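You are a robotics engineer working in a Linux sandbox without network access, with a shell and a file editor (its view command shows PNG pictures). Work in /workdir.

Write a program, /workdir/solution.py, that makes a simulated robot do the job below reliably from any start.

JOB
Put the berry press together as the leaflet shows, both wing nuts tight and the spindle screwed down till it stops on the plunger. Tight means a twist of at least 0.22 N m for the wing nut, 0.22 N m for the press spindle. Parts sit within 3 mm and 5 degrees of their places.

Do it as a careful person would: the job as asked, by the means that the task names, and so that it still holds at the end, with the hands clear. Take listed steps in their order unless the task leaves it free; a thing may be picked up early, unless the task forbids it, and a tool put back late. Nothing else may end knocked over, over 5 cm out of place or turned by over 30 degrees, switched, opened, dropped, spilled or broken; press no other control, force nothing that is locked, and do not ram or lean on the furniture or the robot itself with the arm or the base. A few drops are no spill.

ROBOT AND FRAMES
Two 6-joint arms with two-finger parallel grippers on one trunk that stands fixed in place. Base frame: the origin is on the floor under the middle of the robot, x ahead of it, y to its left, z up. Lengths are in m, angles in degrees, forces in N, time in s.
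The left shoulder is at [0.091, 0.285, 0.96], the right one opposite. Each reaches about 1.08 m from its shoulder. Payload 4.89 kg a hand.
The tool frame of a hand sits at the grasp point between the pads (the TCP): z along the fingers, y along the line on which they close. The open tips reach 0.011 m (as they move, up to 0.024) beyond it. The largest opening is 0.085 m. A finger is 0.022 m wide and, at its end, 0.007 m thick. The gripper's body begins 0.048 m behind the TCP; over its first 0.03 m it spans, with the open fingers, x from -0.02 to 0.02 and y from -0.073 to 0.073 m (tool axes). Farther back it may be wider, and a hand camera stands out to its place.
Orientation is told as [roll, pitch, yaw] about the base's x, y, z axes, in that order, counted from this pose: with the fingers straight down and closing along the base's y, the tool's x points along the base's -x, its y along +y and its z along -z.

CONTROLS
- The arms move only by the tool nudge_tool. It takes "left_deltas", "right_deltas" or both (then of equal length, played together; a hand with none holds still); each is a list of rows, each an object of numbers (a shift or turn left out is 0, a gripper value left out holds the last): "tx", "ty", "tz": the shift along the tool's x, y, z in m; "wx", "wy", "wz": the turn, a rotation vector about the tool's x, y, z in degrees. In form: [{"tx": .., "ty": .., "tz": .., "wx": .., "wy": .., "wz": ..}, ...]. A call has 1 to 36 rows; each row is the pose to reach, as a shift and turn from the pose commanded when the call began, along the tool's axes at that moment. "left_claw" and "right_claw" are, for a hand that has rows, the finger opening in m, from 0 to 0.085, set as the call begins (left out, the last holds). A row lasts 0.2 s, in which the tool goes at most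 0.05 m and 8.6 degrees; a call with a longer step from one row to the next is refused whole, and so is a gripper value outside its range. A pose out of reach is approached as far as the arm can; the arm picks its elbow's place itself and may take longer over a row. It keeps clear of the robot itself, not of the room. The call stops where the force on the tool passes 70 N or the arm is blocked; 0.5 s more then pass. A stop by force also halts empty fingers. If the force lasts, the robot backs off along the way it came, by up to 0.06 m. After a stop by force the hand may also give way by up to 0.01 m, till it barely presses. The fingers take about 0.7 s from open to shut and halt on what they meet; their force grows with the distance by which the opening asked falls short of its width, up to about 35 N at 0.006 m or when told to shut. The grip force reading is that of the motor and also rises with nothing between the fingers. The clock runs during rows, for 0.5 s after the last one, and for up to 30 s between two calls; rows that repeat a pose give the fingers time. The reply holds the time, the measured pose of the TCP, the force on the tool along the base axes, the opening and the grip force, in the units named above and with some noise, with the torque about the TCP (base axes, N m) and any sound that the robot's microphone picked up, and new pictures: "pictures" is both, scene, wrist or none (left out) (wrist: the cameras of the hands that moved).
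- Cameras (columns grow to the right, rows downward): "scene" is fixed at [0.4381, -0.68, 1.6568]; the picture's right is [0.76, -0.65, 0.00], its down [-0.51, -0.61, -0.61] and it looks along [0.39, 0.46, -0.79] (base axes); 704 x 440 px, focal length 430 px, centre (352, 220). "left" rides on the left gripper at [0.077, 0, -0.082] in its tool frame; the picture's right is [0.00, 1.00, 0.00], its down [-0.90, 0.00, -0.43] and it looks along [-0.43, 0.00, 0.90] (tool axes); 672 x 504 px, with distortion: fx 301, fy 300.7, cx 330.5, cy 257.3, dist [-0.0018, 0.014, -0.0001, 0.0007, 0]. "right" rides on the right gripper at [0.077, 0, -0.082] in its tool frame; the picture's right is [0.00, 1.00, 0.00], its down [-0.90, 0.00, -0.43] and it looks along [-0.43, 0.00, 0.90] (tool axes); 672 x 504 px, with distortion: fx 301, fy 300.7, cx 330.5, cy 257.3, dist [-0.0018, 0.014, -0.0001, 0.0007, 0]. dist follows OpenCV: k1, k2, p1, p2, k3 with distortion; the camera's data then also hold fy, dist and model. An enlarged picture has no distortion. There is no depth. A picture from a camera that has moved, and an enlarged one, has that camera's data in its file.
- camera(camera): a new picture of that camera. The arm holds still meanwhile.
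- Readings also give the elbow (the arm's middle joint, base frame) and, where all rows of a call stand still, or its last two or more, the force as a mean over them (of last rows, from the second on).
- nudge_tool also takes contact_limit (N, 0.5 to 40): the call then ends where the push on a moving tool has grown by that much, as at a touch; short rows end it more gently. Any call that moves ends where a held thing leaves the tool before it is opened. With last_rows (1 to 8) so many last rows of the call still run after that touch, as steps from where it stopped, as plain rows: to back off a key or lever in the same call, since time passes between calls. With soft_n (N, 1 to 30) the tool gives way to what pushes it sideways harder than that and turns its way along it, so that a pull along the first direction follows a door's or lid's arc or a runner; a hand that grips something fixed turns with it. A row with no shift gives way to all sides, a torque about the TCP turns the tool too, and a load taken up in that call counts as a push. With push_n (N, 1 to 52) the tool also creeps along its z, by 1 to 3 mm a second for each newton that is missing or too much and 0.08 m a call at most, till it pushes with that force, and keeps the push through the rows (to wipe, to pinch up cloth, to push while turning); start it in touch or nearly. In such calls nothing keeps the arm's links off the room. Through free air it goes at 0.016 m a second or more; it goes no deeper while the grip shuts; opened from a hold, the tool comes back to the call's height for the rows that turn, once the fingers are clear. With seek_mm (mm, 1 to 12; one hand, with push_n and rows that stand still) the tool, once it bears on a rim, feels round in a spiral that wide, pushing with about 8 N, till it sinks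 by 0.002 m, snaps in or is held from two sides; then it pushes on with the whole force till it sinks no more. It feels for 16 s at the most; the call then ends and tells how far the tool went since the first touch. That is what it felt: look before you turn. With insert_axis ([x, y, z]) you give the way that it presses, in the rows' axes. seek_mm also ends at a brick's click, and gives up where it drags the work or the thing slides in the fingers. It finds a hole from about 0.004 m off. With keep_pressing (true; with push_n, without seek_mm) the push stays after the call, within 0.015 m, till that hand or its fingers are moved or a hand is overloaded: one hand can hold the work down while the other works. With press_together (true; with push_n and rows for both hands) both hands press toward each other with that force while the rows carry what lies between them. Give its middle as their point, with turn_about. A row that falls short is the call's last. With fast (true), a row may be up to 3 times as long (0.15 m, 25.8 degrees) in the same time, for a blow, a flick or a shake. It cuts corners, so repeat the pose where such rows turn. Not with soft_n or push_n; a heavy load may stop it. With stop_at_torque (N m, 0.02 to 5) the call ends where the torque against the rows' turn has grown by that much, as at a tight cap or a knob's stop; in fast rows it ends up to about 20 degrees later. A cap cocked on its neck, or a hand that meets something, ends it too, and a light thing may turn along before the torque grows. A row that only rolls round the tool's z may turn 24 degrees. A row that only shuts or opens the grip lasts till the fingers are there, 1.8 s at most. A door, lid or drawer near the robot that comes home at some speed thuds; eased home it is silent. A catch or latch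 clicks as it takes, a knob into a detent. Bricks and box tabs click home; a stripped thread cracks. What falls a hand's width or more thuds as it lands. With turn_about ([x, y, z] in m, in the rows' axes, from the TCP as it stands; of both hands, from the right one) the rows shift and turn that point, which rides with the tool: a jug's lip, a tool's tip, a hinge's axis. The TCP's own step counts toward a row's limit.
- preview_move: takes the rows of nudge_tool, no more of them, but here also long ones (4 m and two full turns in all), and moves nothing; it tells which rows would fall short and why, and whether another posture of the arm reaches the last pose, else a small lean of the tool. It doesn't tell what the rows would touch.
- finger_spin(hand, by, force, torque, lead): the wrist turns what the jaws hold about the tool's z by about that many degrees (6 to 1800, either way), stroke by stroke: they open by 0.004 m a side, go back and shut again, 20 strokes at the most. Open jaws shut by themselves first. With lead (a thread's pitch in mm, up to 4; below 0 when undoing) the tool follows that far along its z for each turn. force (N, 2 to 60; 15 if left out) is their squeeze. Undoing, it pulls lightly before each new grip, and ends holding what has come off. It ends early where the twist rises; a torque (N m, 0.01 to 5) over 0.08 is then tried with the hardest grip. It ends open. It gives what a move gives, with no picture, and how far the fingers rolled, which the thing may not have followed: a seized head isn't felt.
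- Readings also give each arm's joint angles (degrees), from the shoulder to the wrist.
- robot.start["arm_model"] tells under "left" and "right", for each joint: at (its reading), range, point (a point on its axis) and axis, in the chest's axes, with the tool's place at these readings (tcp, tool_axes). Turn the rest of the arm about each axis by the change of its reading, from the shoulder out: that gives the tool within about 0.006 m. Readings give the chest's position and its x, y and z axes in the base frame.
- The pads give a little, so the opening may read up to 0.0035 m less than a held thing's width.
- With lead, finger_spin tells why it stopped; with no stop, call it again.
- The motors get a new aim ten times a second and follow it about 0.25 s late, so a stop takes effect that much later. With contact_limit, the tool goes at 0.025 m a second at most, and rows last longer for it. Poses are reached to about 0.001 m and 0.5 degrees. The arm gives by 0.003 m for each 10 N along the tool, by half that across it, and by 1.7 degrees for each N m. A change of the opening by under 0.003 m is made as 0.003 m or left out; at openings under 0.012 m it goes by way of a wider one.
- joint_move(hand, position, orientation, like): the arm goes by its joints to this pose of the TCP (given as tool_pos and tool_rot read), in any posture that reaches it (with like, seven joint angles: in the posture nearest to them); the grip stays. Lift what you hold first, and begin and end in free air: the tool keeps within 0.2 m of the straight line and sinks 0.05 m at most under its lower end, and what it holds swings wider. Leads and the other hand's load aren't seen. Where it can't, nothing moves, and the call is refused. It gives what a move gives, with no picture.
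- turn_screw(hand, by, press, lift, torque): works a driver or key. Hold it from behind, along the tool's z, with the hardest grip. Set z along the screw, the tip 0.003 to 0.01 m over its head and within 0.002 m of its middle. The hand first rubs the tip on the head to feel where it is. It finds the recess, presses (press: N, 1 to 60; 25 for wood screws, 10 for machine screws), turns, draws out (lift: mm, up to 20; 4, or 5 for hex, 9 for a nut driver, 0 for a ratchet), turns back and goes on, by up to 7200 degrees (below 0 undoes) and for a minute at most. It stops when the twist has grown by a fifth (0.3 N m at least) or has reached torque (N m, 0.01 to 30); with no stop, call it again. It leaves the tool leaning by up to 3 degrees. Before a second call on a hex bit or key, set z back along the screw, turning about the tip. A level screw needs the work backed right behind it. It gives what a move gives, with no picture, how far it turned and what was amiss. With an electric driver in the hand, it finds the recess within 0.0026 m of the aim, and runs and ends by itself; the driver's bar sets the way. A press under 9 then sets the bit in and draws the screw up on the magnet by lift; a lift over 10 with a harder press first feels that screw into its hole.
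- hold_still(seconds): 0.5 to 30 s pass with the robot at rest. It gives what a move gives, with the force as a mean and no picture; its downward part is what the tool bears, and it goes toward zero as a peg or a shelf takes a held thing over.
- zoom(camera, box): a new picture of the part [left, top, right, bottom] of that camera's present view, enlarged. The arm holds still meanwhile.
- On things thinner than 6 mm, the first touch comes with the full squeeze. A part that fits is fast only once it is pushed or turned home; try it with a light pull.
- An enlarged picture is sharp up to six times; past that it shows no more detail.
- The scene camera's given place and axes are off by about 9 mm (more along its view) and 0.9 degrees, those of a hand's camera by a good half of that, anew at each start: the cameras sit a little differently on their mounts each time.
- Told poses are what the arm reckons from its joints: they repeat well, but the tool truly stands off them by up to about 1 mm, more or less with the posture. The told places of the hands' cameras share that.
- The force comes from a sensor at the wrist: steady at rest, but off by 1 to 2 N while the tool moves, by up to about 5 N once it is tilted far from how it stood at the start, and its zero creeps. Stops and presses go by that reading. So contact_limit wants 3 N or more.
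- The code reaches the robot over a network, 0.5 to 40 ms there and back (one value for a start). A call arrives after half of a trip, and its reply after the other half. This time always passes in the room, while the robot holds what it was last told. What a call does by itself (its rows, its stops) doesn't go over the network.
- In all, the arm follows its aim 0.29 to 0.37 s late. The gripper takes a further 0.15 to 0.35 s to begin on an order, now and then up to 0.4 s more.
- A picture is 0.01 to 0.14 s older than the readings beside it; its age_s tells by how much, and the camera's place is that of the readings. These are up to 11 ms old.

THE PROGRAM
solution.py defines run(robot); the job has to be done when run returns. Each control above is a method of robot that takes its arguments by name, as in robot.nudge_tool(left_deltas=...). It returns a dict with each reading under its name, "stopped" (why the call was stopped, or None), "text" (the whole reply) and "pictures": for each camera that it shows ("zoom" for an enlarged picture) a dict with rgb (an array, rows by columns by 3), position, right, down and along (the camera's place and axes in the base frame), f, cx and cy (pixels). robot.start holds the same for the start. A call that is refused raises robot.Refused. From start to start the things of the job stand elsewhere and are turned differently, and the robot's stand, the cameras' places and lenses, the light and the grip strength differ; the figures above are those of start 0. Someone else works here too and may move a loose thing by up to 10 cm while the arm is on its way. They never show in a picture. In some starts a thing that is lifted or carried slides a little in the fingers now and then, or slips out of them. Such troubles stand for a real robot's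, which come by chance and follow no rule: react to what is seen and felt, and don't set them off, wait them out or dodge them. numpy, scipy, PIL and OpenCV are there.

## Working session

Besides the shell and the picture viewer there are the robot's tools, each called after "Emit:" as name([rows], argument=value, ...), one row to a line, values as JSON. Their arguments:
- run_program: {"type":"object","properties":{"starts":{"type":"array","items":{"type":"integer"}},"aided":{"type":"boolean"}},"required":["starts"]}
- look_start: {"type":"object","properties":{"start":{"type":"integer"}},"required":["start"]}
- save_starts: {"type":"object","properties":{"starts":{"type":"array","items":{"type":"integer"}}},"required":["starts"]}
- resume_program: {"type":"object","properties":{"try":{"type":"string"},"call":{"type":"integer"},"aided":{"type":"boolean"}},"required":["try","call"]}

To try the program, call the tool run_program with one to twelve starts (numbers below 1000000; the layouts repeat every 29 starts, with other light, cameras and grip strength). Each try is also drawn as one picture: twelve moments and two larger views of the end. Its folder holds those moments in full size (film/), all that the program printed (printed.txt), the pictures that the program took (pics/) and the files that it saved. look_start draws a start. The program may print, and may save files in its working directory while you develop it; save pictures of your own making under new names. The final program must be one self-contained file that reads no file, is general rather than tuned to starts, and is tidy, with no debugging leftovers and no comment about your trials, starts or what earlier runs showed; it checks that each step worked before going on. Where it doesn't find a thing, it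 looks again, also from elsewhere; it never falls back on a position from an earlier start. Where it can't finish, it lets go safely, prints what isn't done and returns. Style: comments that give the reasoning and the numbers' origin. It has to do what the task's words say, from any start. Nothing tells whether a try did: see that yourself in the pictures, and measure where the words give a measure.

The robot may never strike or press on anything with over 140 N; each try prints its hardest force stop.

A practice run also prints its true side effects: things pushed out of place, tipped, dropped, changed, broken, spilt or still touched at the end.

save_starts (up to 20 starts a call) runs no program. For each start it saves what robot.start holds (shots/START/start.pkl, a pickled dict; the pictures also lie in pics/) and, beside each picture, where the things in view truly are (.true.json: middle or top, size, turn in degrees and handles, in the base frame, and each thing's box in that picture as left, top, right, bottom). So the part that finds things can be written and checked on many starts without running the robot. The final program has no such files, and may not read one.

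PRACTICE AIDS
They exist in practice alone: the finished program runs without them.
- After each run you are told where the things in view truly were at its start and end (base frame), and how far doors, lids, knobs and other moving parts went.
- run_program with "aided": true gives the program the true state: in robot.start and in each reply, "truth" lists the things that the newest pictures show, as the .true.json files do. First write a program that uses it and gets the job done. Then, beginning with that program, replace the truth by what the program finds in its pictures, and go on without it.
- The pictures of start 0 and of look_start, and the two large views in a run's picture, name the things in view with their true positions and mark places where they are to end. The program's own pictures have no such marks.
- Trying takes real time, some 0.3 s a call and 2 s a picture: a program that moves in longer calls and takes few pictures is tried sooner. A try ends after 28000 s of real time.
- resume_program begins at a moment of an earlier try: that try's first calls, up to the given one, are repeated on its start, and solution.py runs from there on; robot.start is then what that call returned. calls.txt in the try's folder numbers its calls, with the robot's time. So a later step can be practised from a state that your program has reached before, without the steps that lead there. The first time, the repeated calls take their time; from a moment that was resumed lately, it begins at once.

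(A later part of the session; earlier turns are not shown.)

```bash
cd /workdir && sed -n 215,659p src/p7_hand.py | cut -c1-125 | grep -v '#dev' | head -c 29500
```

```text
    def holds(self, arm):
        return self.least < arm.width < self.width + 4 * MM


def tilts(*angles):
    return [0] + [side * angle for angle in angles for side in (1, -1)]


def low_grip(frame, yaw, width, tilt, **more):
    """A grip on a small thing that lies at the origin of `frame`, with the pads 1 mm over that level.

    A tilted pad reaches down with one corner only, so that corner goes beside the thing's middle.
    """
    lean, aside = np.radians(abs(tilt)), np.sign(tilt) * min(6.0, abs(tilt) / 4)
    height = 1 + (11 - abs(aside)) * np.sin(lean) + 2 * np.cos(lean)
    return Grip((0, 0, height), yaw, width, 2, tilt, aside, frame=frame, **more)


def tip_grips(T, table):
    """Grips across the wing tips of a nut on its side; those that lean toward its top still serve when it stands.

    A pad needs 4 mm of hold on a tip, and a wing that rests on the table is only 5 mm high: so it may lean little.
    The fingers close just far enough for their full force, so that a nut that slips is not flung.
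    """
    middle = carry(T, WING_TIP * MM * UP)
    under = inv(T) @ pose([*middle[:2], table], bearing(T[:3, 0]) * UP)
    return [low_grip(under, yaw, NUT_SPAN, tilt, least=42, shut=NUT_SPAN - 7, feels=True)
            for yaw in (90, -90) for tilt in tilts(15, 20)]


def presses(T, heading):
    """The shut fingertips on the barrel of a nut, upright or leaning about toward `heading`, the most upright first."""
    barrel = carry(T, NUT[0].corners)
    ridge = barrel[barrel[:, 2] > barrel[:, 2].max() - 2 * MM]
    top = inv(T) @ pose([*ridge[:, :2].mean(0), carry(T, corners_of(NUT))[:, 2].max()])
    turns = [(yaw, 0) for yaw in range(0, 360, 30)] + \
            [(heading + aside + 90 + 90 * side, side * tilt)
             for tilt in (12, 20, 28, 36, 44, 50, 55) for aside in tilts(25, 50, 90) for side in (1, -1)]
    # Leaning, they bear on an edge 10 mm from their middle.
    return [Grip((0, 0, 0), yaw, 0, 0, tilt, 10 * np.sign(tilt), spare=0, frame=top) for yaw, tilt in turns]


# Grips on standing parts. The staves by the posts are held by their edges, as no finger fits between stave and post;
# the others by their faces, as no finger fits between two staves.
STAVE_EDGES = [Grip((0, 0, 86), yaw, 22, 10) for yaw in (0, 180)]
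STAVE_FACES = [Grip((0, 0, 86), yaw, 12, 10, tilt, spare=4) for yaw in (90, -90) for tilt in tilts(10, 20, 30)]
HOOP_GRIPS = [Grip((0, 57.5, 8), yaw, 23, 6, frame=T) for T in all_round(np.eye(4)) for yaw in (0, 180)] + \
             [low_grip(T @ pose([0, 57.5 * MM, MM]), yaw, 23, tilt, cost=4)
              for T in all_round(np.eye(4)) for yaw in (0, 180) for tilt in tilts(15, 30)[1:]]
PLUNGER_GRIPS = [Grip((0, 0, 104), yaw, 39.8, 10, tilt) for yaw in range(0, 360, 30) for tilt in tilts(15, 30)]
BAR_GRIPS = [Grip((0, 0, 8), yaw, 30, 5) for yaw in (0, 180)] + \
            [low_grip(pose((BAR_HEIGHT + 1) * MM * UP), yaw, 28, tilt, cost=10)
             for yaw in range(0, 360, 15) for tilt in tilts(15, 23, 30, 37, 45)]
NUT_GRIPS = [Grip((0, 0, 6), yaw, 2 * NUT_RADIUS, 3, spare=6) for yaw in (0, 180)]
HUB_GRIPS = [Grip((0, 0, 87), yaw, 22, 7, spare=8) for yaw in (0, 180)]
SPINDLE_GRIPS = HUB_GRIPS + [Grip((0, 0, 87), yaw, 22, 7, tilt)
                             for yaw in (22, -22, 158, 202) for tilt in tilts(10, 15, 20, 25, 30)[1:]]
STANDING_GRIPS = {
    'stave': STAVE_EDGES + STAVE_FACES, 'hoop': HOOP_GRIPS, 'plunger': PLUNGER_GRIPS, 'crossbar': BAR_GRIPS,
    'spindle': SPINDLE_GRIPS,
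    'wing nut': [low_grip(pose(2 * MM * UP), yaw, 2 * NUT_RADIUS, tilt, spare=6)
                 for yaw in (0, 180) for tilt in tilts(15, 30)] +
                [Grip((0, 0, WING_TIP), yaw, NUT_SPAN, 8, tilt, cost=2)
                 for yaw in (90, -90) for tilt in tilts(15, 30, 45)]}

# Where a part can be held however it lies: the point between the pads, the line along which they close, the width.
# For the nut these are its barrel and the pairs of opposite sides of its outline.
HOLDS = {
    'stave': [((0, 0, z), line, width) for z in (14, 32, 50, 68, 86) for line, width in ((X, 12), (Y, 22))],
    'hoop': [(57.5 * toward(a) + 7.5 * UP, toward(a), 23) for a in range(0, 360, 20)],
    'plunger': [((0, 0, z), toward(a), 37.6) for z in (45, 70, 95) for a in range(0, 180, 15)],
    'crossbar': [((x, 0, 7), Y, 30) for x in (0, 35, -35)] + [((x, 0, 7), UP, BAR_HEIGHT) for x in (30, -30)] +
                [((0, 0, 21), toward(a), 28) for a in range(0, 180, 30)],
    'spindle': [((0, 0, z), toward(a), width)
                for z, width in ((48, 13), (62, 13), (85, 22)) for a in range(0, 180, 15)],
    'wing nut': [((0, 0, 6), Y, 2 * NUT_RADIUS), ((0, 0, WING_TIP), X, NUT_SPAN), ((0, 0, 11.7), UP, 23.5)] +
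                [((side * x, 0, z), (side * across, 0, along), width) for side in (1, -1)
                 for x, z, across, along, width in ((0.5, 15.5, -0.914, 0.407, 40.3), (-3, 14, -0.656, 0.755, 36.3))]}


def any_grips(kind, T, table, skew=0):
    """Grips from above on a part in any pose, at the ten holds that lie most level; deep and wide ones cost least.

    With `skew` the hand is swung by that angle about the part's own axis, and first meets two of its edges.
    """
    grips = []
    for at, line, width in sorted(HOLDS[kind], key=lambda hold: round(abs(T[2, :3] @ hold[1]), 2))[:10]:
        point, line, least = carry(T, np.array(at) * MM), (T @ spin(skew))[:3, :3] @ line, None
        if abs(line[2]) > 0.65:
            break
        if skew:
            least, width = width - 4.5, np.ptp(carry(T, corners_of(SOLIDS[kind])) @ line) / MM
        if kind == 'wing nut':          # it rolls into place between level pads, and may turn to a narrower width
            line, least = unit(line * [1, 1, 0]), 10
        up = unit(UP - line * line[2])
        depths = {min(depth, (point[2] - table) / MM) for depth in (12, 9, 6, 3)}
        for depth in depths:
            frame = inv(T) @ pose(point - depth * MM * up, np.array([cross(line, up), line, up]).T)
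            cost = max(depths) - depth + 5 * abs(line[2])
            feels = kind == 'wing nut' and depth > (point[2] - table) / MM - 3
            grips += [low_grip(frame, yaw, width, tilt, spare=spare, least=least, feels=feels,
                               cost=cost + 3 * (4 - spare))
                      for yaw, tilt, spare in product((0, 180), tilts(15, 30, 45, 55), (4, 2))]
    hand, part = lambda grip: carry(grip.pose, hand_skin(round(grip.opening / MM))), [(SOLIDS[kind], np.eye(4))]
    return [grip for grip in grips if least_gap(hand(grip), 0, part) > 0.7 * MM]


def grip_sets(kind, T, table):
    """Ever less sure sets of grips: a stave that lies close to something can still be taken with the hand aslant."""
    yield any_grips(kind, T, table)
    for skew in (8, 16, 24) if kind == 'stave' else ():
        yield any_grips(kind, T, table, skew) + any_grips(kind, T, table, -skew)


# ------------------------------------------------------------------------------------------------ handling

# How far a part is lifted to clear its holder, and from how high it is set into one: a slot is 18 mm deep, the
# spindle's block 36 mm.
LIFTS = {'stave': 28 * MM, 'spindle': 42 * MM, 'hoop': 20 * MM, 'plunger': 20 * MM, 'crossbar': 20 * MM,
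         'wing nut': 20 * MM}
# Where a part is tried if it bears on a rim: two rings, spaced by about the play that the fits have.
PECKS = [0 * X] + [r * MM * toward(a + turn) for r, turn in ((1.3, 0), (2.5, 30)) for a in (0, 180, 60, 240, 120, 300)]
# A nut may roll by 35 degrees before it slides, so the fingertips are set that far behind the top of its barrel.
LAG = 4.5 * MM
EFFORT = 24                         # what a step may cost before it is given up: 1 for a move, 2 for a mishap

# The part is lowered into its goal from `drop` above it; without a drop it stays on what bears it.
Move = namedtuple('Move', 'arm name grip goal drop')


class Hands(Eyes):
    """Taking, carrying and setting down."""

    def __init__(self, robot):
        super().__init__(robot)
        self.slots = []                         # the poses of the staves in the racks
        self.move = None                        # the move under way
        self.origin = None                      # where its part can be put back, from being lifted till being seated
        self.held = None                        # the tool's pose in the frame of the part that it holds
        self.effort = 0                         # spent on the step in hand
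        self.missed = []                        # tool poses at which a grip has failed: others are tried first

    def ease(self, arm, T, grip, rise, ignore):
        """How much room (mm) the open hand has at a pose and on its way there; None if it can't work there."""
        poses = [T, backed(T, 20 * MM), backed(T)]
        if not all(arm.reaches(S) for S in poses + [shifted(T, rise * UP)]):
            return None
        if self.gap(arm, T, grip.opening, ignore=[ignore]) < 0.5 * MM:
            return None
        gap = min(self.gap(arm, S, grip.opening, ignore=(ignore, 'table')) for S in poses)
        failures = sum(abs(T - S).max() < 0.03 for S in self.missed)
        return None if gap < 1.5 * MM else min(gap / MM, 10) - abs(arm.posture(T)[1]) / 100 - 6 * failures

    def takes(self, arm, name, start, grips):
        """The grips that can take a part at `start`, each with its worth, the best first."""
        rooms = [(self.ease(arm, start @ grip.pose, grip, LIFTS[kind_of(name)], name), grip) for grip in grips]
        return sorted(((room - grip.cost, grip) for room, grip in rooms if room is not None), key=first, reverse=True)

    def plan(self, arm, name, takes, goals, drop):
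        """The move that leaves the most room where the part is taken and where it is put, or None."""
        best = (-np.inf, None)
        for worth, grip in takes:
            for goal in goals if worth + 9.5 > best[0] else ():
                room = self.ease(arm, goal @ grip.pose, grip, drop, name)
                if room is not None:
                    best = max(best, (worth + room, Move(arm, name, grip, goal, drop)), key=first)
        return best[1]

    def clear_spots(self, name, radius, arms):
        """A few places on the table with `radius` free round them, the handiest for the given arms first."""
        room, edge, cells = (a[::5, ::5] for a in (self.room(name), self.room(*self.things), MAP + self.table * UP))
        cost = np.max([flat_distance(cells, arm.base) for arm in arms], 0) + flat_distance(cells, self.middle(name)) / 8
        # A small thing may skid 30 mm when a grip fails, so room is worth a longer way, most of all at the edge.
        cost -= 1.5 * np.minimum(room - radius, 30 * MM) + 3 * np.minimum(edge - radius, 45 * MM)
        chosen, fit = [], (room > radius) & (edge > max(radius, 50 * MM))
        for p in cells[fit][cost[fit].argsort()]:
            if all(flat_distance(p, q) > 60 * MM for q in chosen):
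                chosen.append(p)
                if len(chosen) == 14:
                    break
        return chosen

    def places(self, arm, name, posture):
        """The places where a part can be put down in a posture, each as a list of poses turned all round."""
        solids, kind, stands = self.things[name][0], kind_of(name), posture[2, 2] > 0.99
        if stands and kind == 'spindle':
            return [all_round(shifted(self.at('block'), SPINDLE_FOOT * MM * UP))]
        corners = carry(posture, corners_of(solids))
        posture = shifted(posture, -carry(posture, middle_of(solids)) * [1, 1, 0] - corners[:, 2].min() * UP)
        radius = flat_distance(carry(posture, corners_of(solids)), 0 * X).max() + 10 * MM
        spots = [[T @ posture for T in all_round(pose(p))] for p in self.clear_spots(name, radius, (arm, self.right))]
        if stands and kind == 'stave':
            rest = self.others(name, 'table', 'rack 0', 'rack 1')
            empty = [T for T in self.slots if least_gap(carry(T, skin(solids)), 0, rest) > 8 * MM]
            empty.sort(key=lambda T: flat_distance(T[:3, 3], self.right.base))
            spots = [all_round(T, 180) for T in empty] + spots
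        return spots

    def on_table(self, name, T):
        return carry(T, corners_of(self.things[name][0]))[:, 2].min() < self.table + 3 * MM

    def ways(self, name, start):
        """Sets of grips for a part at `start`, each with a posture to put it down in that is nearer to standing."""
        kind, lean = kind_of(name), angle_between(start[:3, 2], UP)
        if lean < 8:
            yield STANDING_GRIPS[kind], np.eye(4)
        if kind != 'wing nut':
            yield from ((grips, np.eye(4)) for grips in grip_sets(kind, start, self.table))
        elif lean > 165:                                    # it stands on its wings: set down leaning, it topples
            yield any_grips(kind, start, self.table), pose(turn=155 * X)
        elif 78 < lean < 135 and self.on_table(name, start):
            yield tip_grips(start, self.table), np.eye(4) if lean < 102 else NUT_LYING

    def moves(self, name, start, wanted=lambda T: True, ways=None):
        """The moves that take a part from `start` to a wanted pose on the table, the handiest first."""
        for grips, posture in ways or self.ways(name, start):
            grips = [grip for grip in grips if (posture @ grip.pose)[2, 2] < -0.2]       # fingers downward at the goal
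            for arm in (self.right, self.left):
                takes = self.takes(arm, name, start, grips)[:40]
                for goals in self.places(arm, name, posture) if takes else ():
                    goals = list(filter(wanted, goals))
                    while move := self.plan(arm, name, takes, goals, LIFTS[kind_of(name)]):
                        yield move
                        goals = [T for T in goals if T is not move.goal]

    def slides(self, name):
        """The moves that slide a nut straight over the table: to where it can be taken, else to where it is handier."""
        start, middle, arms = self.at(name), self.middle(name), (self.left, self.right)
        if kind_of(name) != 'wing nut' or not self.on_table(name, start):
            return
        shifts = np.array([length * toward(a) for length in np.arange(0.04, 0.34, 0.02) for a in range(0, 360, 10)])
        on_way, ends = np.linspace(0, shifts, 30), middle + shifts
        gone, rooms = np.linalg.norm(on_way, axis=-1), self.room(name)[cell_of(middle + on_way)]
        edge = self.room(*self.things)[cell_of(ends)]
        # The nut needs 27 mm round its middle to pass, and must draw away from what it touches now.
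        passes = (rooms >= np.minimum(27 * MM, rooms[0] - 3 * MM + gone / 8)).all(0) & (edge > 40 * MM)
        # Fingers that lean back reach 0.85 m, an open hand wants 60 mm of room, and places tried before were no good.
        costs = np.min([flat_distance(ends, arm.base) for arm in arms], 0).clip(0.83) + gone[-1] / 8 \
            - 2 * rooms[-1].clip(0, 60 * MM) - edge.clip(0, 90 * MM) \
            + sum(0.1 * (flat_distance(ends, T[:3, 3]) < 50 * MM) for T in self.missed)
        goals = [shifted(start, shift) for shift in shifts[passes][costs[passes].argsort()][:150]]
        takes = sorted(((worth, arm, grip) for arm in arms
                        for worth, grip in self.takes(arm, name, start, presses(start, arm.heading(middle)))[:10]),
                       key=first, reverse=True)
        for goal in chain((T for T in goals if next(self.moves(name, T), None)), goals) if takes else ():
            shift = (goal - start)[:3, 3]
            for _, arm, grip in takes:
                way = [shifted(start, step) @ grip.pose for step in np.linspace(shift, -LAG * unit(shift), 12)]
                if self.free(arm, [backed(way[0])] + way, 0, 3 * MM, ignore=(name, 'table')):
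                    yield Move(arm, name, grip, goal, 0)

    def reach_for(self, move, aside=0 * X):
        """Brings the open fingers to a part, after a last look at it from close by."""
        (arm, name, grip, *_), self.move = move, move
        log('TAKE', arm.side, name, show(self.at(name)), '->', show(move.goal), 'grip', show(grip.pose), grip.opening, 'tilt 
        self.missed.append(self.at(name) @ grip.pose)
        if not self.travel(arm, backed(self.missed[-1]), grip.opening):
            raise Trouble(f'there is no free way to the {kind_of(name)}')
        if not self.refit(arm, name, 2.5 * MM, SIGHTED if grip.feels else FLAT):
            raise Trouble(f'the {kind_of(name)} is no longer there')
        pick = shifted(self.at(name) @ grip.pose, aside)
        arm.move(backed(pick, 20 * MM))
        if not arm.move(pick, contact_limit=6) and np.linalg.norm((arm.pose - pick)[:3, 3]) > 2 * MM:
            raise Trouble(f'the fingers met something at the {kind_of(name)}')

    def slide(self, move):
        """Presses the shut fingertips on a nut and draws it along: rubber holds on steel better than wood does."""
        arm, name, _, goal, _ = move
        shift = (goal - self.at(name))[:3, 3]
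        self.reach_for(move, -LAG * unit(shift))
        arm.touch_down(4)
        arm.move(shifted(arm.aim, shift), shift=8 * MM)
        self.place(name, shifted(self.at(name), shift))
        self.let_go(0)
        self.move = None

    def take(self, move, lift=True):
        """Grips a part and lifts it."""
        arm, name, grip, *_ = move
        self.reach_for(move)
        if grip.feels:
            arm.touch_down(1.5)
        arm.claw(grip.shut)
        self.check_grip()
        self.held = inv(self.at(name)) @ arm.pose
        if lift:
            guard = {'contact_limit': 12} if name in self.fallen else {}    # it may be caught under something
            if not arm.move(shifted(arm.aim, LIFTS[kind_of(name)] * UP), shift=15 * MM, **guard):
                raise Trouble(f'the {kind_of(name)} could not be lifted')
            self.origin = self.at(name)
            self.check_grip()
        self.missed.pop()
        self.in_hand(GRIPPED)

    def check_grip(self):
        if not self.move.grip.holds(self.move.arm):
            raise Trouble(f'the {kind_of(self.move.name)} is not in the fingers')

    def in_hand(self, doubt, slides=(0,)):
        """Measures how the part sits in the fingers; it may have slid out of them by any of the `slides` (mm)."""
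        (arm, name, grip, *_), held = self.move, self.held
        solids, others = self.things[name][0], self.others(name, 'table', 'block')
        view = self.close_up(arm, solids, arm.pose @ inv(held), 10 * MM)

        def edges_of(v, tool):
            points, tangents = visible_edges(v, solids, tool @ inv(held), others)
            return carry(inv(held), points), tangents @ held[:3, :3]

        def fit(guess, price):
            """The less likely a guess is, the better it has to fit; and it gains nothing by hiding edges."""
            tool, quality, _ = fit_edges([view], edges_of, guess, doubt, arm.pose[:3, :3], 1.2 * MM)
            return quality * min(len(edges_of(view, tool)[0]) / expected, 1) - price, tool

        expected = len(edges_of(view, arm.pose)[0])
        if expected < 40:                                   # it is hidden from here, so there is nothing to learn
            return
        quality, tool = max((fit(backed(arm.pose, -slide * MM), 0.006 * slide) for slide in slides), key=first)
        # What flat pads leave free: sliding along them, swinging about their line, and rolling unless on flat sides.
        steps = tilts(3, 6, 10)[1:]
        jogs = [T for s in steps for T in (pose(s * MM * X), pose(s * MM * UP), pose(turn=s * Y))]
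        if grip not in STANDING_GRIPS['stave']:
            jogs += [inv(held) @ spin(s) @ held for s in steps]
        for price in (0.1, 0.15):
            if quality < sure(name) + 0.15:
                quality, tool = max([(quality, tool)] + [fit(tool @ T, price) for T in jogs], key=first)
        if quality > sure(name) - 0.1:
            self.held = held @ inv(tool) @ arm.pose
        elif kind_of(name) != 'wing nut':                   # the fingers leave too little of a nut in view to be sure
            raise Trouble(f'the {kind_of(name)} has shifted in the fingers')

    def bring(self, goal):
        """Carries the held part to a pose in free air and lines it up there."""
        arm, name, *_ = self.move
        solids, _ = self.things.pop(name)
        try:
            if not self.travel(arm, goal @ self.held, load=carry(inv(self.held), skin(solids))):
                raise Trouble(f'there is no free way for the {kind_of(name)}')
        finally:
            self.place(name, arm.pose @ inv(self.held))
        self.check_grip()
        self.in_hand(CARRIED, range(0, 9, 2))
        arm.settle(goal @ self.held)

    def lower(self, goal):
        """Lowers the held part till something bears it; tells how far short of the goal that was."""
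        (arm, name, *_), T = self.move, goal @ self.held
        # The arm gives by 3 mm for 10 N, so a part that is borne keeps the hand short of an aim below the goal.
        for depth in (2.5 * MM, 5 * MM, 8 * MM):
            borne = not arm.move(shifted(T, -depth * UP), contact_limit=9) or (arm.pose - T)[2, 3] > MM - depth
            if borne:
                break
        self.place(name, arm.pose @ inv(self.held))
        self.check_grip()
        if not borne:
            raise Trouble(f'nothing bears the {kind_of(name)}')
        return (arm.pose - T)[2, 3]

    def seat(self, goal, drop, slack):
        """Sets the held part into its place; if it stops more than `slack` short, it is lifted and tried beside."""
        arm, name, *_ = self.move
        self.bring(shifted(goal, drop * UP))
        short = None
        for offset in PECKS:
            if short is not None:
                arm.move(shifted(arm.aim, 3 * MM * UP))
                arm.settle(shifted(goal, offset + (short + 3 * MM) * UP) @ self.held)
            short = self.lower(shifted(goal, offset))
            if short < slack:
                self.place(name, shifted(goal, offset))
                self.origin = None
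                return
        arm.move(shifted(goal, drop * UP) @ self.held, shift=15 * MM)
        raise Trouble(f'the {kind_of(name)} would not go into its place')

    def let_go(self, opening):
        arm = self.move.arm
        arm.claw(opening)
        self.held = self.origin = None
        if arm.reaches(backed(arm.aim)):
            arm.move(backed(arm.aim), shift=15 * MM)

    def transfer(self, move, slack):
        """Takes a part to its goal, lets go of it and looks whether it stays there."""
        self.take(move)
        self.seat(move.goal, move.drop, slack)
        self.let_go(move.grip.opening)
        if self.refit(move.arm, move.name, 2.5 * MM, ROLLING) and move.goal[2, 2] > 0.99:
            self.fallen.pop(move.name, None)
        elif move.name in self.fallen or kind_of(move.name) != 'wing nut':  # `sight` knows how a nut tips over
            self.fallen[move.name] = move.goal
        self.move = None

    def empty_hand(self):
        """After a mishap: a part that is still in the fingers goes back to where it came from."""
        if self.move is None:
            return
        arm, name, grip, goal, _ = self.move
        if self.held is not None or kind_of(name) == 'stave':
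            self.fallen[name] = goal
        if self.origin is not None and grip.holds(arm):
            self.fallen[name] = self.origin
            try:
                self.seat(self.origin, LIFTS[kind_of(name)], np.inf)
            except Trouble:                                 # then it is set on whatever is under it
                if grip.holds(arm):
                    arm.move(shifted(arm.aim, (self.table - arm.aim[2, 3]) * UP), contact_limit=6)
        self.let_go(max(grip.opening, arm.width))
        self.move = None

    def next_move(self, name, ready):
        """A move that makes a part ready, or ready for that; else one that at least betters its posture or place."""
        solids, start = self.things[name]
        starts = [start, turned_over(solids, start)] if kind_of(name) == 'stave' and start[2, 2] < 0.8 else [start]
        last_move = lambda T: next(self.moves(name, T, ready), None)
        last_but_one = lambda T: next((m for m in islice(self.moves(name, T), 120) if last_move(m.goal)), None)
        any_move = lambda T: next(self.moves(name, T), None) if T[2, 2] < 0.99 else None
        for search, T in product((last_move, last_but_one, any_move), starts):
            if move := search(T):
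                self.place(name, T)
                return move
        posture = NUT_LYING if kind_of(name) == 'wing nut' else start
        last_resort = self.moves(name, start, lambda T: flat_distance(T[:3, 3], start[:3, 3]) > 50 * MM,
                                 ((grips, posture) for grips in grip_sets(kind_of(name), start, self.table)))
        return next(chain(self.slides(name), last_resort), None)

    def prepare(self, name, plan_for):
        """Moves a part about the table till `plan_for` its pose finds a move that builds it in; gives that move."""
        ready = lambda T: T[2, 2] > 0.99 and plan_for(T)
        while not (move := ready(self.at(name))):
            self.effort += 1
            if self.effort > EFFORT or not (move := self.next_move(name, ready)):
                raise Trouble(f'the {kind_of(name)} could not be brought to hand')
            if move.drop:
                self.transfer(move, 14 * MM)                # a stave on the rim of a slot would be 18 mm short
            else:
                self.slide(move)
            self.locate(name)
        return move
```

```bash
cd /workdir && cat > /tmp/mont.py <<'E'
import sys,glob,os
from PIL import Image,ImageDraw
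d=sys.argv[1]; lo,hi,step=map(int,sys.argv[2:5]); out=sys.argv[5]
fs=sorted((int(os.path.basename(f).split('_')[0]),f) for f in glob.glob(d+'/pics/*.png'))
fs=[(n,f) for n,f in fs if lo<=n<=hi][::step]
W,H,C=240,180,8
im=Image.new('RGB',(W*C,H*((len(fs)+C-1)//C)))
for i,(n,f) in enumerate(fs):
    t=Image.open(f).convert('RGB'); t.thumbnail((W,H)); im.paste(t,(i%C*W,i//C*H)); ImageDraw.Draw(im).text((i%C*W+2,i//C*H+2),os.path.basename(f),fill='yellow')
im.save(out); print(len(fs))
E
python /tmp/mont.py runs/038_start2004 380 680 3 /tmp/m1.png; python /tmp/mont.py runs/038_start2004 810 980 2 /tmp/m2.png
```

```text
41
31
```

View /tmp/m1.png

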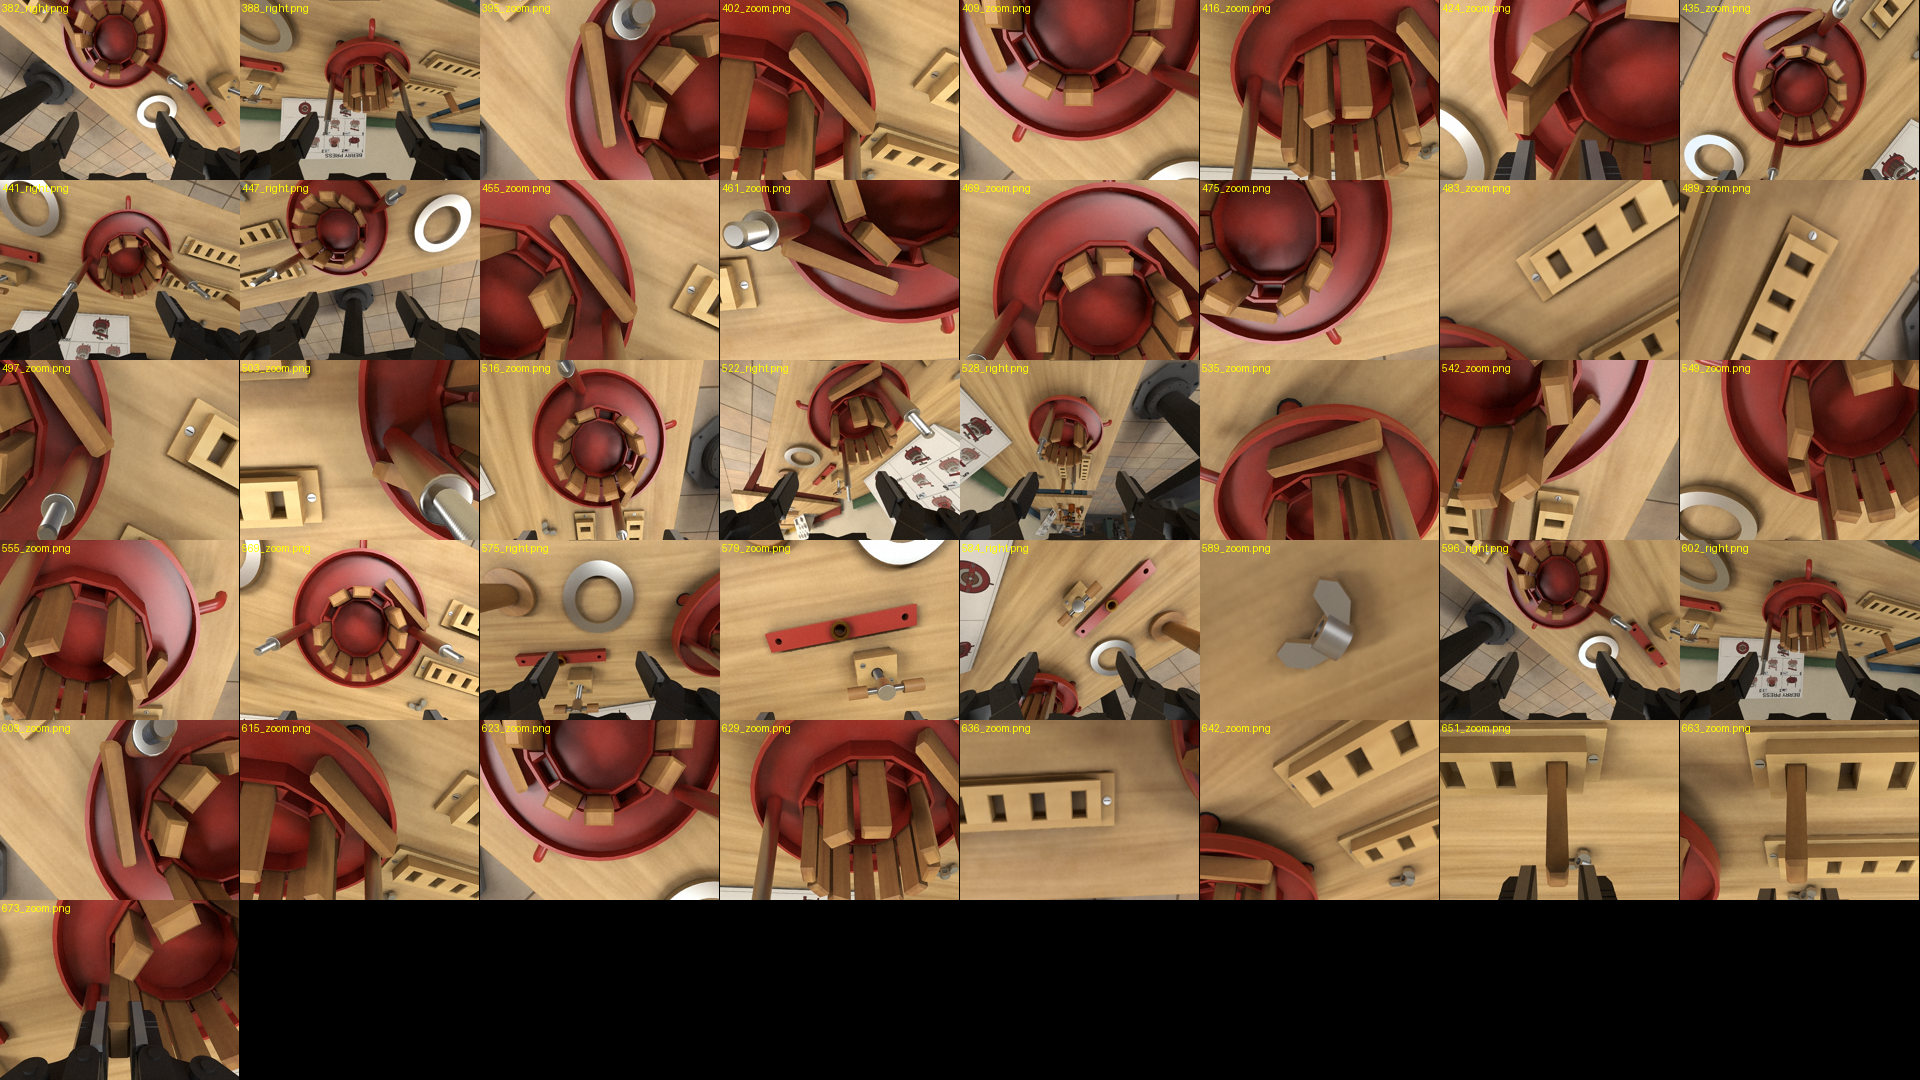

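View /tmp/m2.png

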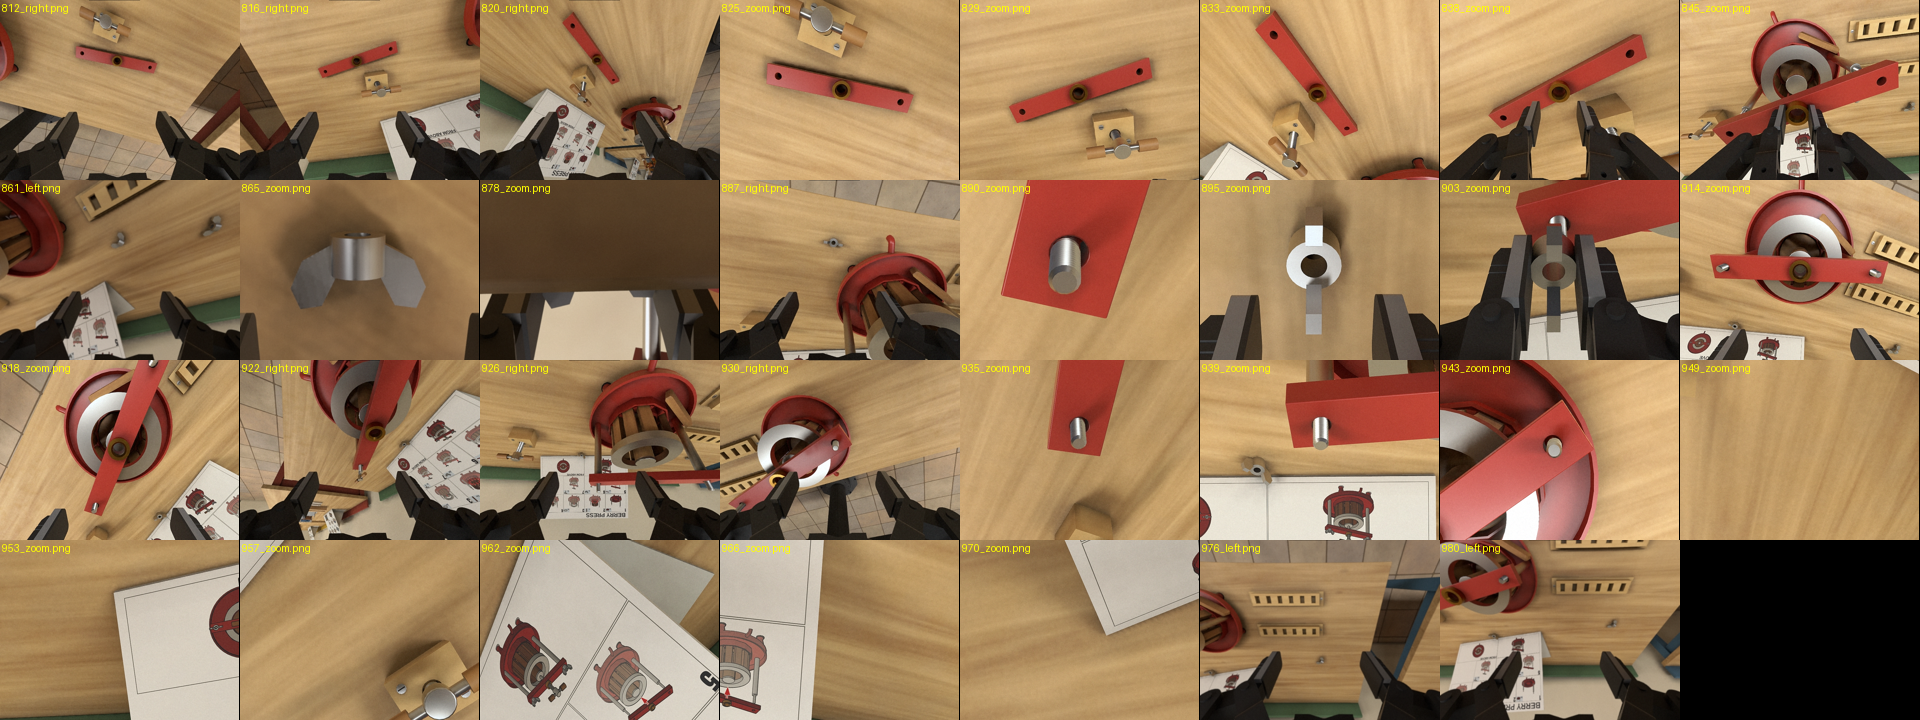

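```bash
cd /workdir; sed -n 1,200p src/p7_hand.py | grep -v '#dev'; cat src/p4_map.py | grep -v '#dev' | sed -n 60,203p
```

```text
# ------------------------------------------------------------------------------------------------ finding the parts

FLAT = [2 * MM, 2 * MM, 0.3 * MM, 0, 0, 3]                  # the doubt about a part that rests on a known level,
ROLLING = [2 * MM, 2 * MM, 0.5 * MM, 3, 3, 3]               # about one that may have rolled or may lean,
SIGHTED = [0.7 * MM, 0.7 * MM, 0.7 * MM, 2, 2, 2]           # about one just measured from above,
THREADED = [1 * MM, 1 * MM, 2 * MM, 0.5, 0.5, 3]            # about one on its thread,
GRIPPED = [1.2 * MM, 0.4 * MM, 0.4 * MM, 0.5, 0.7, 0.5]     # about one just gripped, in tool axes,
CARRIED = [0.4 * MM, 0.3 * MM, 1.0 * MM, 1.0, 1.0, 0.5]     # and about one carried since


def sure(name):
    """The share of its edges that a model must match to count as found.

    In the right place it matches over 0.6 of them, in a wrong one under 0.4; bright metal mirrors the table and
    loses some more.
    """
    return {'wing nut': 0.35, 'spindle': 0.45}.get(kind_of(name), 0.52)


class Eyes(Bench):
    """Finds the loose parts and measures where they are."""

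    def __init__(self, robot):
        super().__init__(robot)
        self.fallen = {}                        # parts that may lie in any posture, with the pose they were meant for

    def close_up(self, arm, solids, T, margin):
        return arm.look(carry(T, middle_of(solids)), radius_of(solids) + margin)

    def refit(self, arm, name, span, doubt, yaws=(0,)):
        """Measures a known part in a close-up, near where it is believed to be; tells whether it is there."""
        solids, T = self.things[name]
        view, middle = self.close_up(arm, solids, T, span + 4 * MM), self.middle(name)
        # A post's end is part of the pan's model and lies in a hole that the crossbar's lacks: they don't hide it.
        others = self.others(name, 'table', *(('pan', 'crossbar') if name == 'post' else ()))
        edges_of = lambda v, S: visible_edges(v, solids, S, others)
        if len(edges_of(view, T)[0]) < 40:                  # it is hidden from here, so there is nothing to learn
            return True
        guesses = [pose(middle, yaw * UP) @ shifted(T, -middle) for yaw in yaws]
        rough = scan_edges([view], edges_of, guesses, square(span, 1.25 * MM))
        S, quality, _ = fit_edges([view], edges_of, rough, doubt, reach=1.5 * MM)
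        if quality > sure(name):
            self.place(name, S)
        return quality > sure(name)

    def triangulate(self, arm, name, yaws=(0,)):
        """Measures a part under the upright hand from two sides: it lies where the two lines of sight cross."""
        weights, pulls = [], []
        for again in (False, True):
            if again:
                arm.roll(-120 if arm.posture(arm.aim)[1] < 40 else 120)
            if not self.refit(arm, name, 4 * MM, THREADED, yaws):
                raise Trouble(f'the {kind_of(name)} is not where it should be')
            sight = unit(self.middle(name) - carry(arm.pose, CAMERA[:3, 3]))
            weights.append(np.eye(3) - np.outer(sight, sight))
            pulls.append(weights[-1] @ self.middle(name))
        self.place(name, shifted(self.at(name), np.linalg.solve(sum(weights), sum(pulls)) - self.middle(name)))

    def nearest(self, point):
        return min((self.right, self.left), key=lambda arm: flat_distance(point, arm.base))

    def spot(self, views, name, allowed=True):
        """Where the pictures suggest that a part stands, clear of all that is known; or None."""
        own = (name, 'block') if name == 'spindle' else (name,)
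        return spot(views, kind_of(name), self.table, allowed & (self.room(*own) > 6 * MM), self.others('table', *own))

    def sight(self, name, distance=0.14):
        """Looks for a part that stands near where it was, from up to three sides; tells whether it is there."""
        solids, kind, last = self.things[name][0], kind_of(name), self.middle(name)
        arm, others = self.nearest(last), self.others(name, 'table')
        edges_of = lambda v, S: visible_edges(v, solids, S, others)
        for T in islice(self.viewpoints(arm, last, 0.16 + radius_of(solids)), 3):
            if not self.travel(arm, T, WIDE_OPEN):
                continue
            rough = self.spot([arm.look()], name, flat_distance(MAP, last) < distance)
            if rough is None:
                continue
            rests, doubt = postures(kind, rough), ROLLING if kind == 'wing nut' else FLAT
            view = self.close_up(arm, solids, rests[0][0], 15 * MM)
            guesses = [scan_edges([view], edges_of, turns, square(9 * MM, 1.5 * MM)) for turns in rests]
            T, quality, _ = max((fit_edges([view], edges_of, T, doubt) for T in guesses), key=itemgetter(1))
            shown = len(edges_of(view, T)[0]) / (1 + len(visible_edges(view, solids, T)[0]))
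            if quality > max(sure(name), 0.42) and shown > 0.6:
                self.place(name, T)
                return True
        return False

    def search(self, name, views):
        """Tries the likeliest places for a standing part in pictures of the table, till a close look confirms one."""
        allowed = True
        for _ in range(6):
            rough = self.spot(views, name, allowed)
            if rough is None:
                break
            self.place(name, postures(kind_of(name), rough)[0][0])
            if self.sight(name, 40 * MM):
                return True
            allowed = allowed & (flat_distance(MAP, rough[:3, 3]) > 40 * MM)
            del self.things[name]
        return False

    def find(self, name):
        """Looks all over the table for a part that isn't known yet."""
        if name not in self.things and not self.search(name, self.survey(self.left) + self.survey(self.right)):
            raise Trouble(f'the {kind_of(name)} was not found')

    def evidence(self, name, views, grid):
        """For each point of a grid, how strongly the pictures speak for (up to 1) or against the part being there.

        The part's tone is no news where it may belong to a known thing or to the floor, and another tone says
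        nothing against a point that is hidden.
        """
        tones, points, pan = TONES[kind_of(name)], grid.reshape(-1, 3), self.at('pan')
        things = self.others(name, 'table', 'leaflet')
        alike = [(POSTS, pan)] + [self.things[other] for other in self.things
                                  if other != name and tones & TONES.get(kind_of(other), set())]
        votes, seen = [], np.zeros(len(points))
        for view in views:
            tone = np.max([view.tone(tone) for tone in tones], 0)
            if 'oak' in tones:                              # lit from straight above, oak is as pale as the table
                tone = np.maximum(tone, view.tone('table') * (1 - open_share(view, [(PAN_INSIDE, pan)])))
            tone = cv2.medianBlur(tone.astype('f4'), 5)
            at = view.pixels(points).reshape(len(grid), -1, 2)
            clear = (view.inside(at) * sample(open_share(view), at)).ravel()
            behind = view.eye + (points - view.eye) * ((view.eye[2] - self.table) / (view.eye[2] - points[:, 2:]))
            news = sample(tone * open_share(view, alike), at).ravel() * self.top[cell_of(behind)]
            votes.append((clear * (news - 1.5 * (1 - sample(tone, at).ravel()))).astype('f4'))
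            seen += clear
        score = np.sum(votes, 0) / np.maximum(seen, 3)
        # What is hidden is only worked out where that could turn the vote.
        open_vote = np.flatnonzero((score < 0) & (np.max(votes, 0) > 0.3))
        for view, vote in zip(views, votes):
            against = open_vote[vote[open_vote] < 0]
            vote[against[hidden(points[against], view.eye, things, 0)]] = 0
        score = np.maximum(np.sum(votes, 0) / np.maximum(seen, 3), -1)
        for solids, T in things:                            # the models lack the slots and sockets: a mild vote against
            local, corners = carry(inv(T), points), corners_of(solids)
            near = np.flatnonzero(((local > corners.min(0)) & (local < corners.max(0))).all(1))
            score[near[within(solids, local[near])]] = -0.3
        return score.reshape(grid.shape[:3])

    def inspect(self, name, rough):
        """Looks at a place from all sides and fits the part there in whatever posture; gives a quality and a pose."""
        self.place(name, rough)
        solids, middle = self.things[name][0], self.middle(name)
        arm, radius = self.nearest(middle), radius_of(solids) + 20 * MM
        views = [arm.look(middle, radius) for _ in self.circle(arm, middle, 0.18 + radius)]
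        if len(views) < 2:
            return 0.0, rough
        grid = lattice([*middle[:2] - radius, max(middle[2] - radius, self.table + MM)], middle + radius, radius / 35)
        score, things = self.evidence(name, views, grid), self.others(name, 'table', 'leaflet')
        guesses = [rough] + [T for _, T in likely_poses(solids, grid, score, 16)]
        quality, T = best_fit(views, solids, guesses, score_at(grid, score), things, self.table)
        return quality, turned_over(solids, T) if kind_of(name) in ('stave', 'hoop') and T[2, 2] < 0 else T

    def hunt(self, name, views, low, high):
        """Looks for a part in any posture between two corners on the map; tells whether it was found."""
        solids, last = self.things[name]
        top = carry(last, corners_of(solids))[:, 2].max() + 20 * MM         # it has not fallen upward
        grid = lattice([*low[:2], self.table + 2 * MM], [*high[:2], top], 4 * MM)
        score = self.evidence(name, views, grid)
        # It may also have dropped into its place, where the colours show little of it.
        suspects = [(0.35, self.fallen[name])] if name in self.fallen else []
        for _ in range(3):
            suspects += likely_poses(solids, grid, score, 1)
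            score[np.linalg.norm(grid - carry(suspects[-1][1], middle_of(solids)), axis=-1) < radius_of(solids)] = -1
        best = (sure(name), None)
        for merit, rough in sorted(suspects, key=first, reverse=True):
            if merit > 0.05 and best[0] < sure(name) + 0.1:
                best = max(best, self.inspect(name, rough), key=first)
        self.place(name, last if best[1] is None else best[1])
        if best[1] is not None:
            self.fallen.setdefault(name, last)
        return best[1] is not None

    def locate(self, name):
        """Measures a loose part afresh, as it may have been moved or have fallen; if need be, searches the table."""
        if name not in self.fallen and (kind_of(name) == 'stave' or self.sight(name)):
            return                                          # a stave in its slot is measured from just over it
        under = np.array([*self.middle(name)[:2], self.table + 30 * MM])
        arm = self.nearest(under)
        views = [arm.look() for _ in self.circle(arm, under, 0.3)]
        if views and self.hunt(name, views, under - 0.22, under + 0.22):
            return
        views = self.survey(self.left) + self.survey(self.right)
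        if not self.hunt(name, views, MAP[self.top].min(0), MAP[self.top].max(0)):
            raise Trouble(f'the {kind_of(name)} was not found')


# ------------------------------------------------------------------------------------------------ grips

class Grip:
    """A way to hold a part: the tool's pose in the part's frame.
def disc(radius, hole=0.0):
    return lambda x, y: (np.hypot(x, y) <= radius) & (np.hypot(x, y) >= hole)


def best_match(chart, look, allowed=True):
    """Where a shape fits a map best: its score, and a pose at height 0."""
    best = (-1.0, np.eye(4))
    for yaw in look.yaws:
        scores = np.where(allowed, cv2.filter2D(chart, -1, stencil(look, yaw)), -1)
        cell = np.unravel_index(scores.argmax(), scores.shape)
        if scores[cell] > best[0]:
            best = (scores[cell], pose(MAP[cell], yaw * UP))
    return best


def stave_row(x, y):
    return (abs(x) < 3 * SLOT_PITCH) & (abs(x % SLOT_PITCH - SLOT_PITCH / 2) < 6) & (abs(y) < 11)


# How a part shows from above: its tone, the heights in mm at which that shows, its shape and its surround (tests of
# x and y in mm), the reach of both, the least score that counts, how much the tone counts against it in the surround
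# (more for small parts, which a corner of the leaflet would mimic), and the turns to try.
Look = namedtuple('Look', 'tone heights shape surround size least strict yaws', defaults=(1, [0]))
LOOKS = {
    'pan': Look('red', [55], disc(116), disc(135), 135, 0.35),
    'rack': Look('oak', [70, 100], stave_row, lambda x, y: (abs(x) < 140) & (abs(y) < 24), 145, 0.12,
                 yaws=range(84, 97, 2)),
    'crossbar': Look('red', [BAR_HEIGHT], lambda x, y: (abs(x) < 114) & (abs(y) < 15) & (np.hypot(x, y) > 14),
                     lambda x, y: (abs(x) < 130) & (abs(y) < 30), 135, 0.3, yaws=range(0, 180, 3)),
    'hoop': Look('metal', [HOOP_HEIGHT], disc(69, 46), disc(80, 35), 80, 0.3),
    'plunger': Look('metal', [PLUNGER_HEIGHT], disc(20), disc(34), 35, 0.25),
    'spindle': Look('metal', [SPINDLE_FOOT + SPINDLE_LENGTH], disc(11), disc(30), 30, 0.1, strict=2),
    'wing nut': Look('metal', [NUT_RADIUS + 3], disc(17), disc(40), 40, 0.1, strict=2.5),
}


def spot(views, name, table, allowed=True, things=()):
    """The rough pose of a part that stands on the table, or None; what the known things cover is left out."""
    look = LOOKS[name]
    chart = np.mean([plan_view(views, look.tone, table + h * MM, things, 0.15) for h in look.heights], 0)
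    score, T = best_match(chart.astype('f4'), look, allowed)
    return shifted(T, table * UP) if score > look.least else None


def postures(kind, rough):
    """The ways in which a part that was set down may be resting where it was spotted, each at all its turns."""
    if kind == 'wing nut':
        # It stands either way up, or lies on its barrel with no wing, one wing or both on the table.
        stands = [np.eye(4), turned_over(NUT, np.eye(4))]
        lies = [NUT_LYING @ spin(roll) for roll in (0, 17.5, -17.5)] + [pose([0, 10 * MM, 14.2 * MM], 120.8 * X)]
        return [[rough @ spin(yaw) @ T for yaw in range(0, 180, 10)] for T in stands] + \
               [[rough @ spin(yaw) @ T for yaw in range(0, 360, 12)] for T in lies]
    if kind == 'spindle':
        return [[shifted(rough, SPINDLE_FOOT * MM * UP) @ spin(yaw) for yaw in range(90, 270, 6)]]
    return [[rough @ spin(yaw) for yaw in ((0, -2, 2) if kind == 'crossbar' else (0,))]]


# ------------------------------------------------------------------------------------------------ fallen parts

TONES = {'stave': {'oak'}, 'hoop': {'metal', 'oak'}, 'plunger': {'oak', 'metal'}, 'crossbar': {'red'},
         'wing nut': {'metal'}, 'spindle': {'metal', 'oak'}, 'pan': {'red'}, 'leaflet': {'metal', 'oak', 'red'}}


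def score_at(grid, score):
    """A function that gives the score of a grid at any points; outside the grid it is -1."""
    cell, padded = grid[1, 0, 0, 0] - grid[0, 0, 0, 0], np.pad(score, 1, constant_values=-1)
    last = np.array(padded.shape) - 1
    return lambda points: padded[tuple(np.clip(((points - grid[0, 0, 0]) / cell + 1.5).astype(int), 0, last).T)].T


def likely_poses(solids, grid, score, count):
    """Unlike poses at which a part fills the best scores of a grid, each with its merit, the best first.

    Of many random poses the best 400 are bettered by ever smaller random steps.
    """
    random, cell = np.random.default_rng(0), grid[1, 0, 0, 0] - grid[0, 0, 0, 0]
    middle, size = middle_of(solids), radius_of(solids)
    body, votes = filling(solids, 120) - middle, score_at(grid, score)

    def merit(turns, places, points=body):
        # Seen from above, a part seems to reach higher than it does; so of two equal poses the lower one wins.
        return votes(places[:, None] + points @ turns.transpose(0, 2, 1)).mean(1) - (places[:, 2] - grid[0, 0, 0, 2])

    chances = np.maximum(score.ravel(), 0).astype(float) ** 2 + 1e-12
    turns = Rotation.from_quat(random.normal(size=(60000, 4))).as_matrix()
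    places = grid.reshape(-1, 3)[random.choice(len(chances), len(turns), p=chances / chances.sum())]
    places = places - np.einsum('nij,nj->ni', turns, random.choice(body, len(turns)))
    best = merit(turns, places, body[:30]).argsort()[-400:]
    turns, places = turns[best], places[best]
    merits = merit(turns, places)
    for step in np.geomspace(size / 4, cell / 4, 250):
        jog = random.normal(0, step, (2, *places.shape)) * random.random((2, len(places), 1))
        tried = turns @ Rotation.from_rotvec(1.5 * jog[0] / size).as_matrix(), places + jog[1]
        new = merit(*tried)
        better = new > merits
        turns[better], places[better], merits[better] = tried[0][better], tried[1][better], new[better]
    found = []
    for k in merits.argsort()[::-1]:
        T = pose(places[k], turns[k])
        if len(found) < count and all(abs(carry(T, body) - carry(S, body)).max() > size / 6 for _, S in found):
            found.append((merits[k], T))
    return [(worth, T @ pose(-middle)) for worth, T in found]


def best_fit(views, solids, guesses, votes, things, table):
    """Fits guesses at a part's pose to the edges, then variants of the best one; gives a quality and a pose."""
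    random, size, body = np.random.default_rng(0), radius_of(solids), filling(solids, 200)
    centre = pose(body.mean(0))                             # turning about it keeps shift and turn apart
    ball = carry(guesses[0], middle_of(solids) + lattice([-size] * 3, [1.1 * size] * 3, size / 4).reshape(-1, 3))
    before = {view: [thing for thing in things if hidden(ball, view.eye, [thing], 5 * MM).any()] for view in views}
    # Quarter turns after which the part covers much of itself: the colours alone can't tell those poses apart.
    twins = [centre @ pose(turn=R) @ inv(centre) for R in Rotation.create_group('O').as_matrix()]
    twins = [T for T in twins if within(solids, carry(T, body)).mean() > 0.4]
    # And a long part that is shifted along its length still matches most of its edges.
    twins += [pose(s * size * np.eye(3)[body.var(0).argmax()]) for s in np.linspace(-0.35, 0.35, 12)]

    def edges_of(view, T):
        points, tangents = visible_edges(view, solids, T @ inv(centre), before[view])
        return points - centre[:3, 3], tangents

    def fit(guess):
        T = guess @ centre
        for shift, turn in ((4 * MM, 10), (2 * MM, 5)):
            T, quality, _ = fit_edges(views, edges_of, T, [shift] * 3 + [turn] * 3, reach=shift)
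        shown, T = sum(len(edges_of(view, T)[0]) for view in views), T @ inv(centre)
        shown /= 1 + sum(len(visible_edges(view, solids, T)[0]) for view in views)
        sunk = table - carry(T, corners_of(solids))[:, 2].min()
        # The edges of a like part that is known already fit too, but the colours only speak for what is new: for
        # a fifth or more of a true find, and for next to nothing of a false one.
        quality *= min((votes(carry(T, body)) > 0).mean() / 0.2, 1)
        # Few edges fit by chance more easily, no part lies in the table, and most land the right way up.
        return quality * shown ** 0.25 - 0.03 * max(sunk / MM - 2, 0) + 0.02 * T[2, 2], T

    best = max(map(fit, guesses), key=first)
    for _ in range(3):
        jogs = [pose(random.normal(0, size / 8, 3), random.normal(0, 12, 3)) for _ in range(16)]
        variants = twins + [centre @ jog @ inv(centre) for jog in jogs]
        last, best = best, max([best] + [fit(best[1] @ T) for T in variants], key=first)
        if best[0] < last[0] + 0.02 and best[0] > 0.5:
            break
    return best
```

```bash
cd /workdir && python /tmp/mont.py runs/038_start2004 340 382 1 /tmp/m1.png; python /tmp/mont.py runs/038_start2004 651 760 1 /tmp/m2.png; python /tmp/mont.py runs/038_start2004 893 914 1 /tmp/m3.png; python -c "
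from PIL import Image
a=[Image.open(f'/tmp/m{i}.png') for i in (1,2,3)]
im=Image.new('RGB',(1920,sum(x.height for x in a)));y=0
for x in a: im.paste(x,(0,y)); y+=x.height
im.save('/tmp/m.png')"; ls dev
```

```text
19
25
5
base.py
build.py
dp.py
dr.py
dry.py
ed.py
ef.py
f1.py
f2.py
f3.py
g1.py
g2.py
g3.py
g4.py
g5.py
hzp.py
jumps.py
lay.py
lg.sh
lint.py
m.py
nv.py
ov.py
pn.py
qs.py
rp.py
s.sh
s1.py
s2.py
sfm.py
sheet.py
sim.py
st.sh
sv.py
t.py
t1.py
t2.py
t3.py
t4.py
t5.py
t6.py
tr.py
tw.py
u1.py
u2.py
u3.py
u4.py
x1.py
x2.py
x3.py
x_case.py
x_case2.py
x_drop.py
x_fall.py
x_hz.py
x_nut.py
x_sl.py
x_sup.py
x_sup2.py
x_sv.py
xr.py
```

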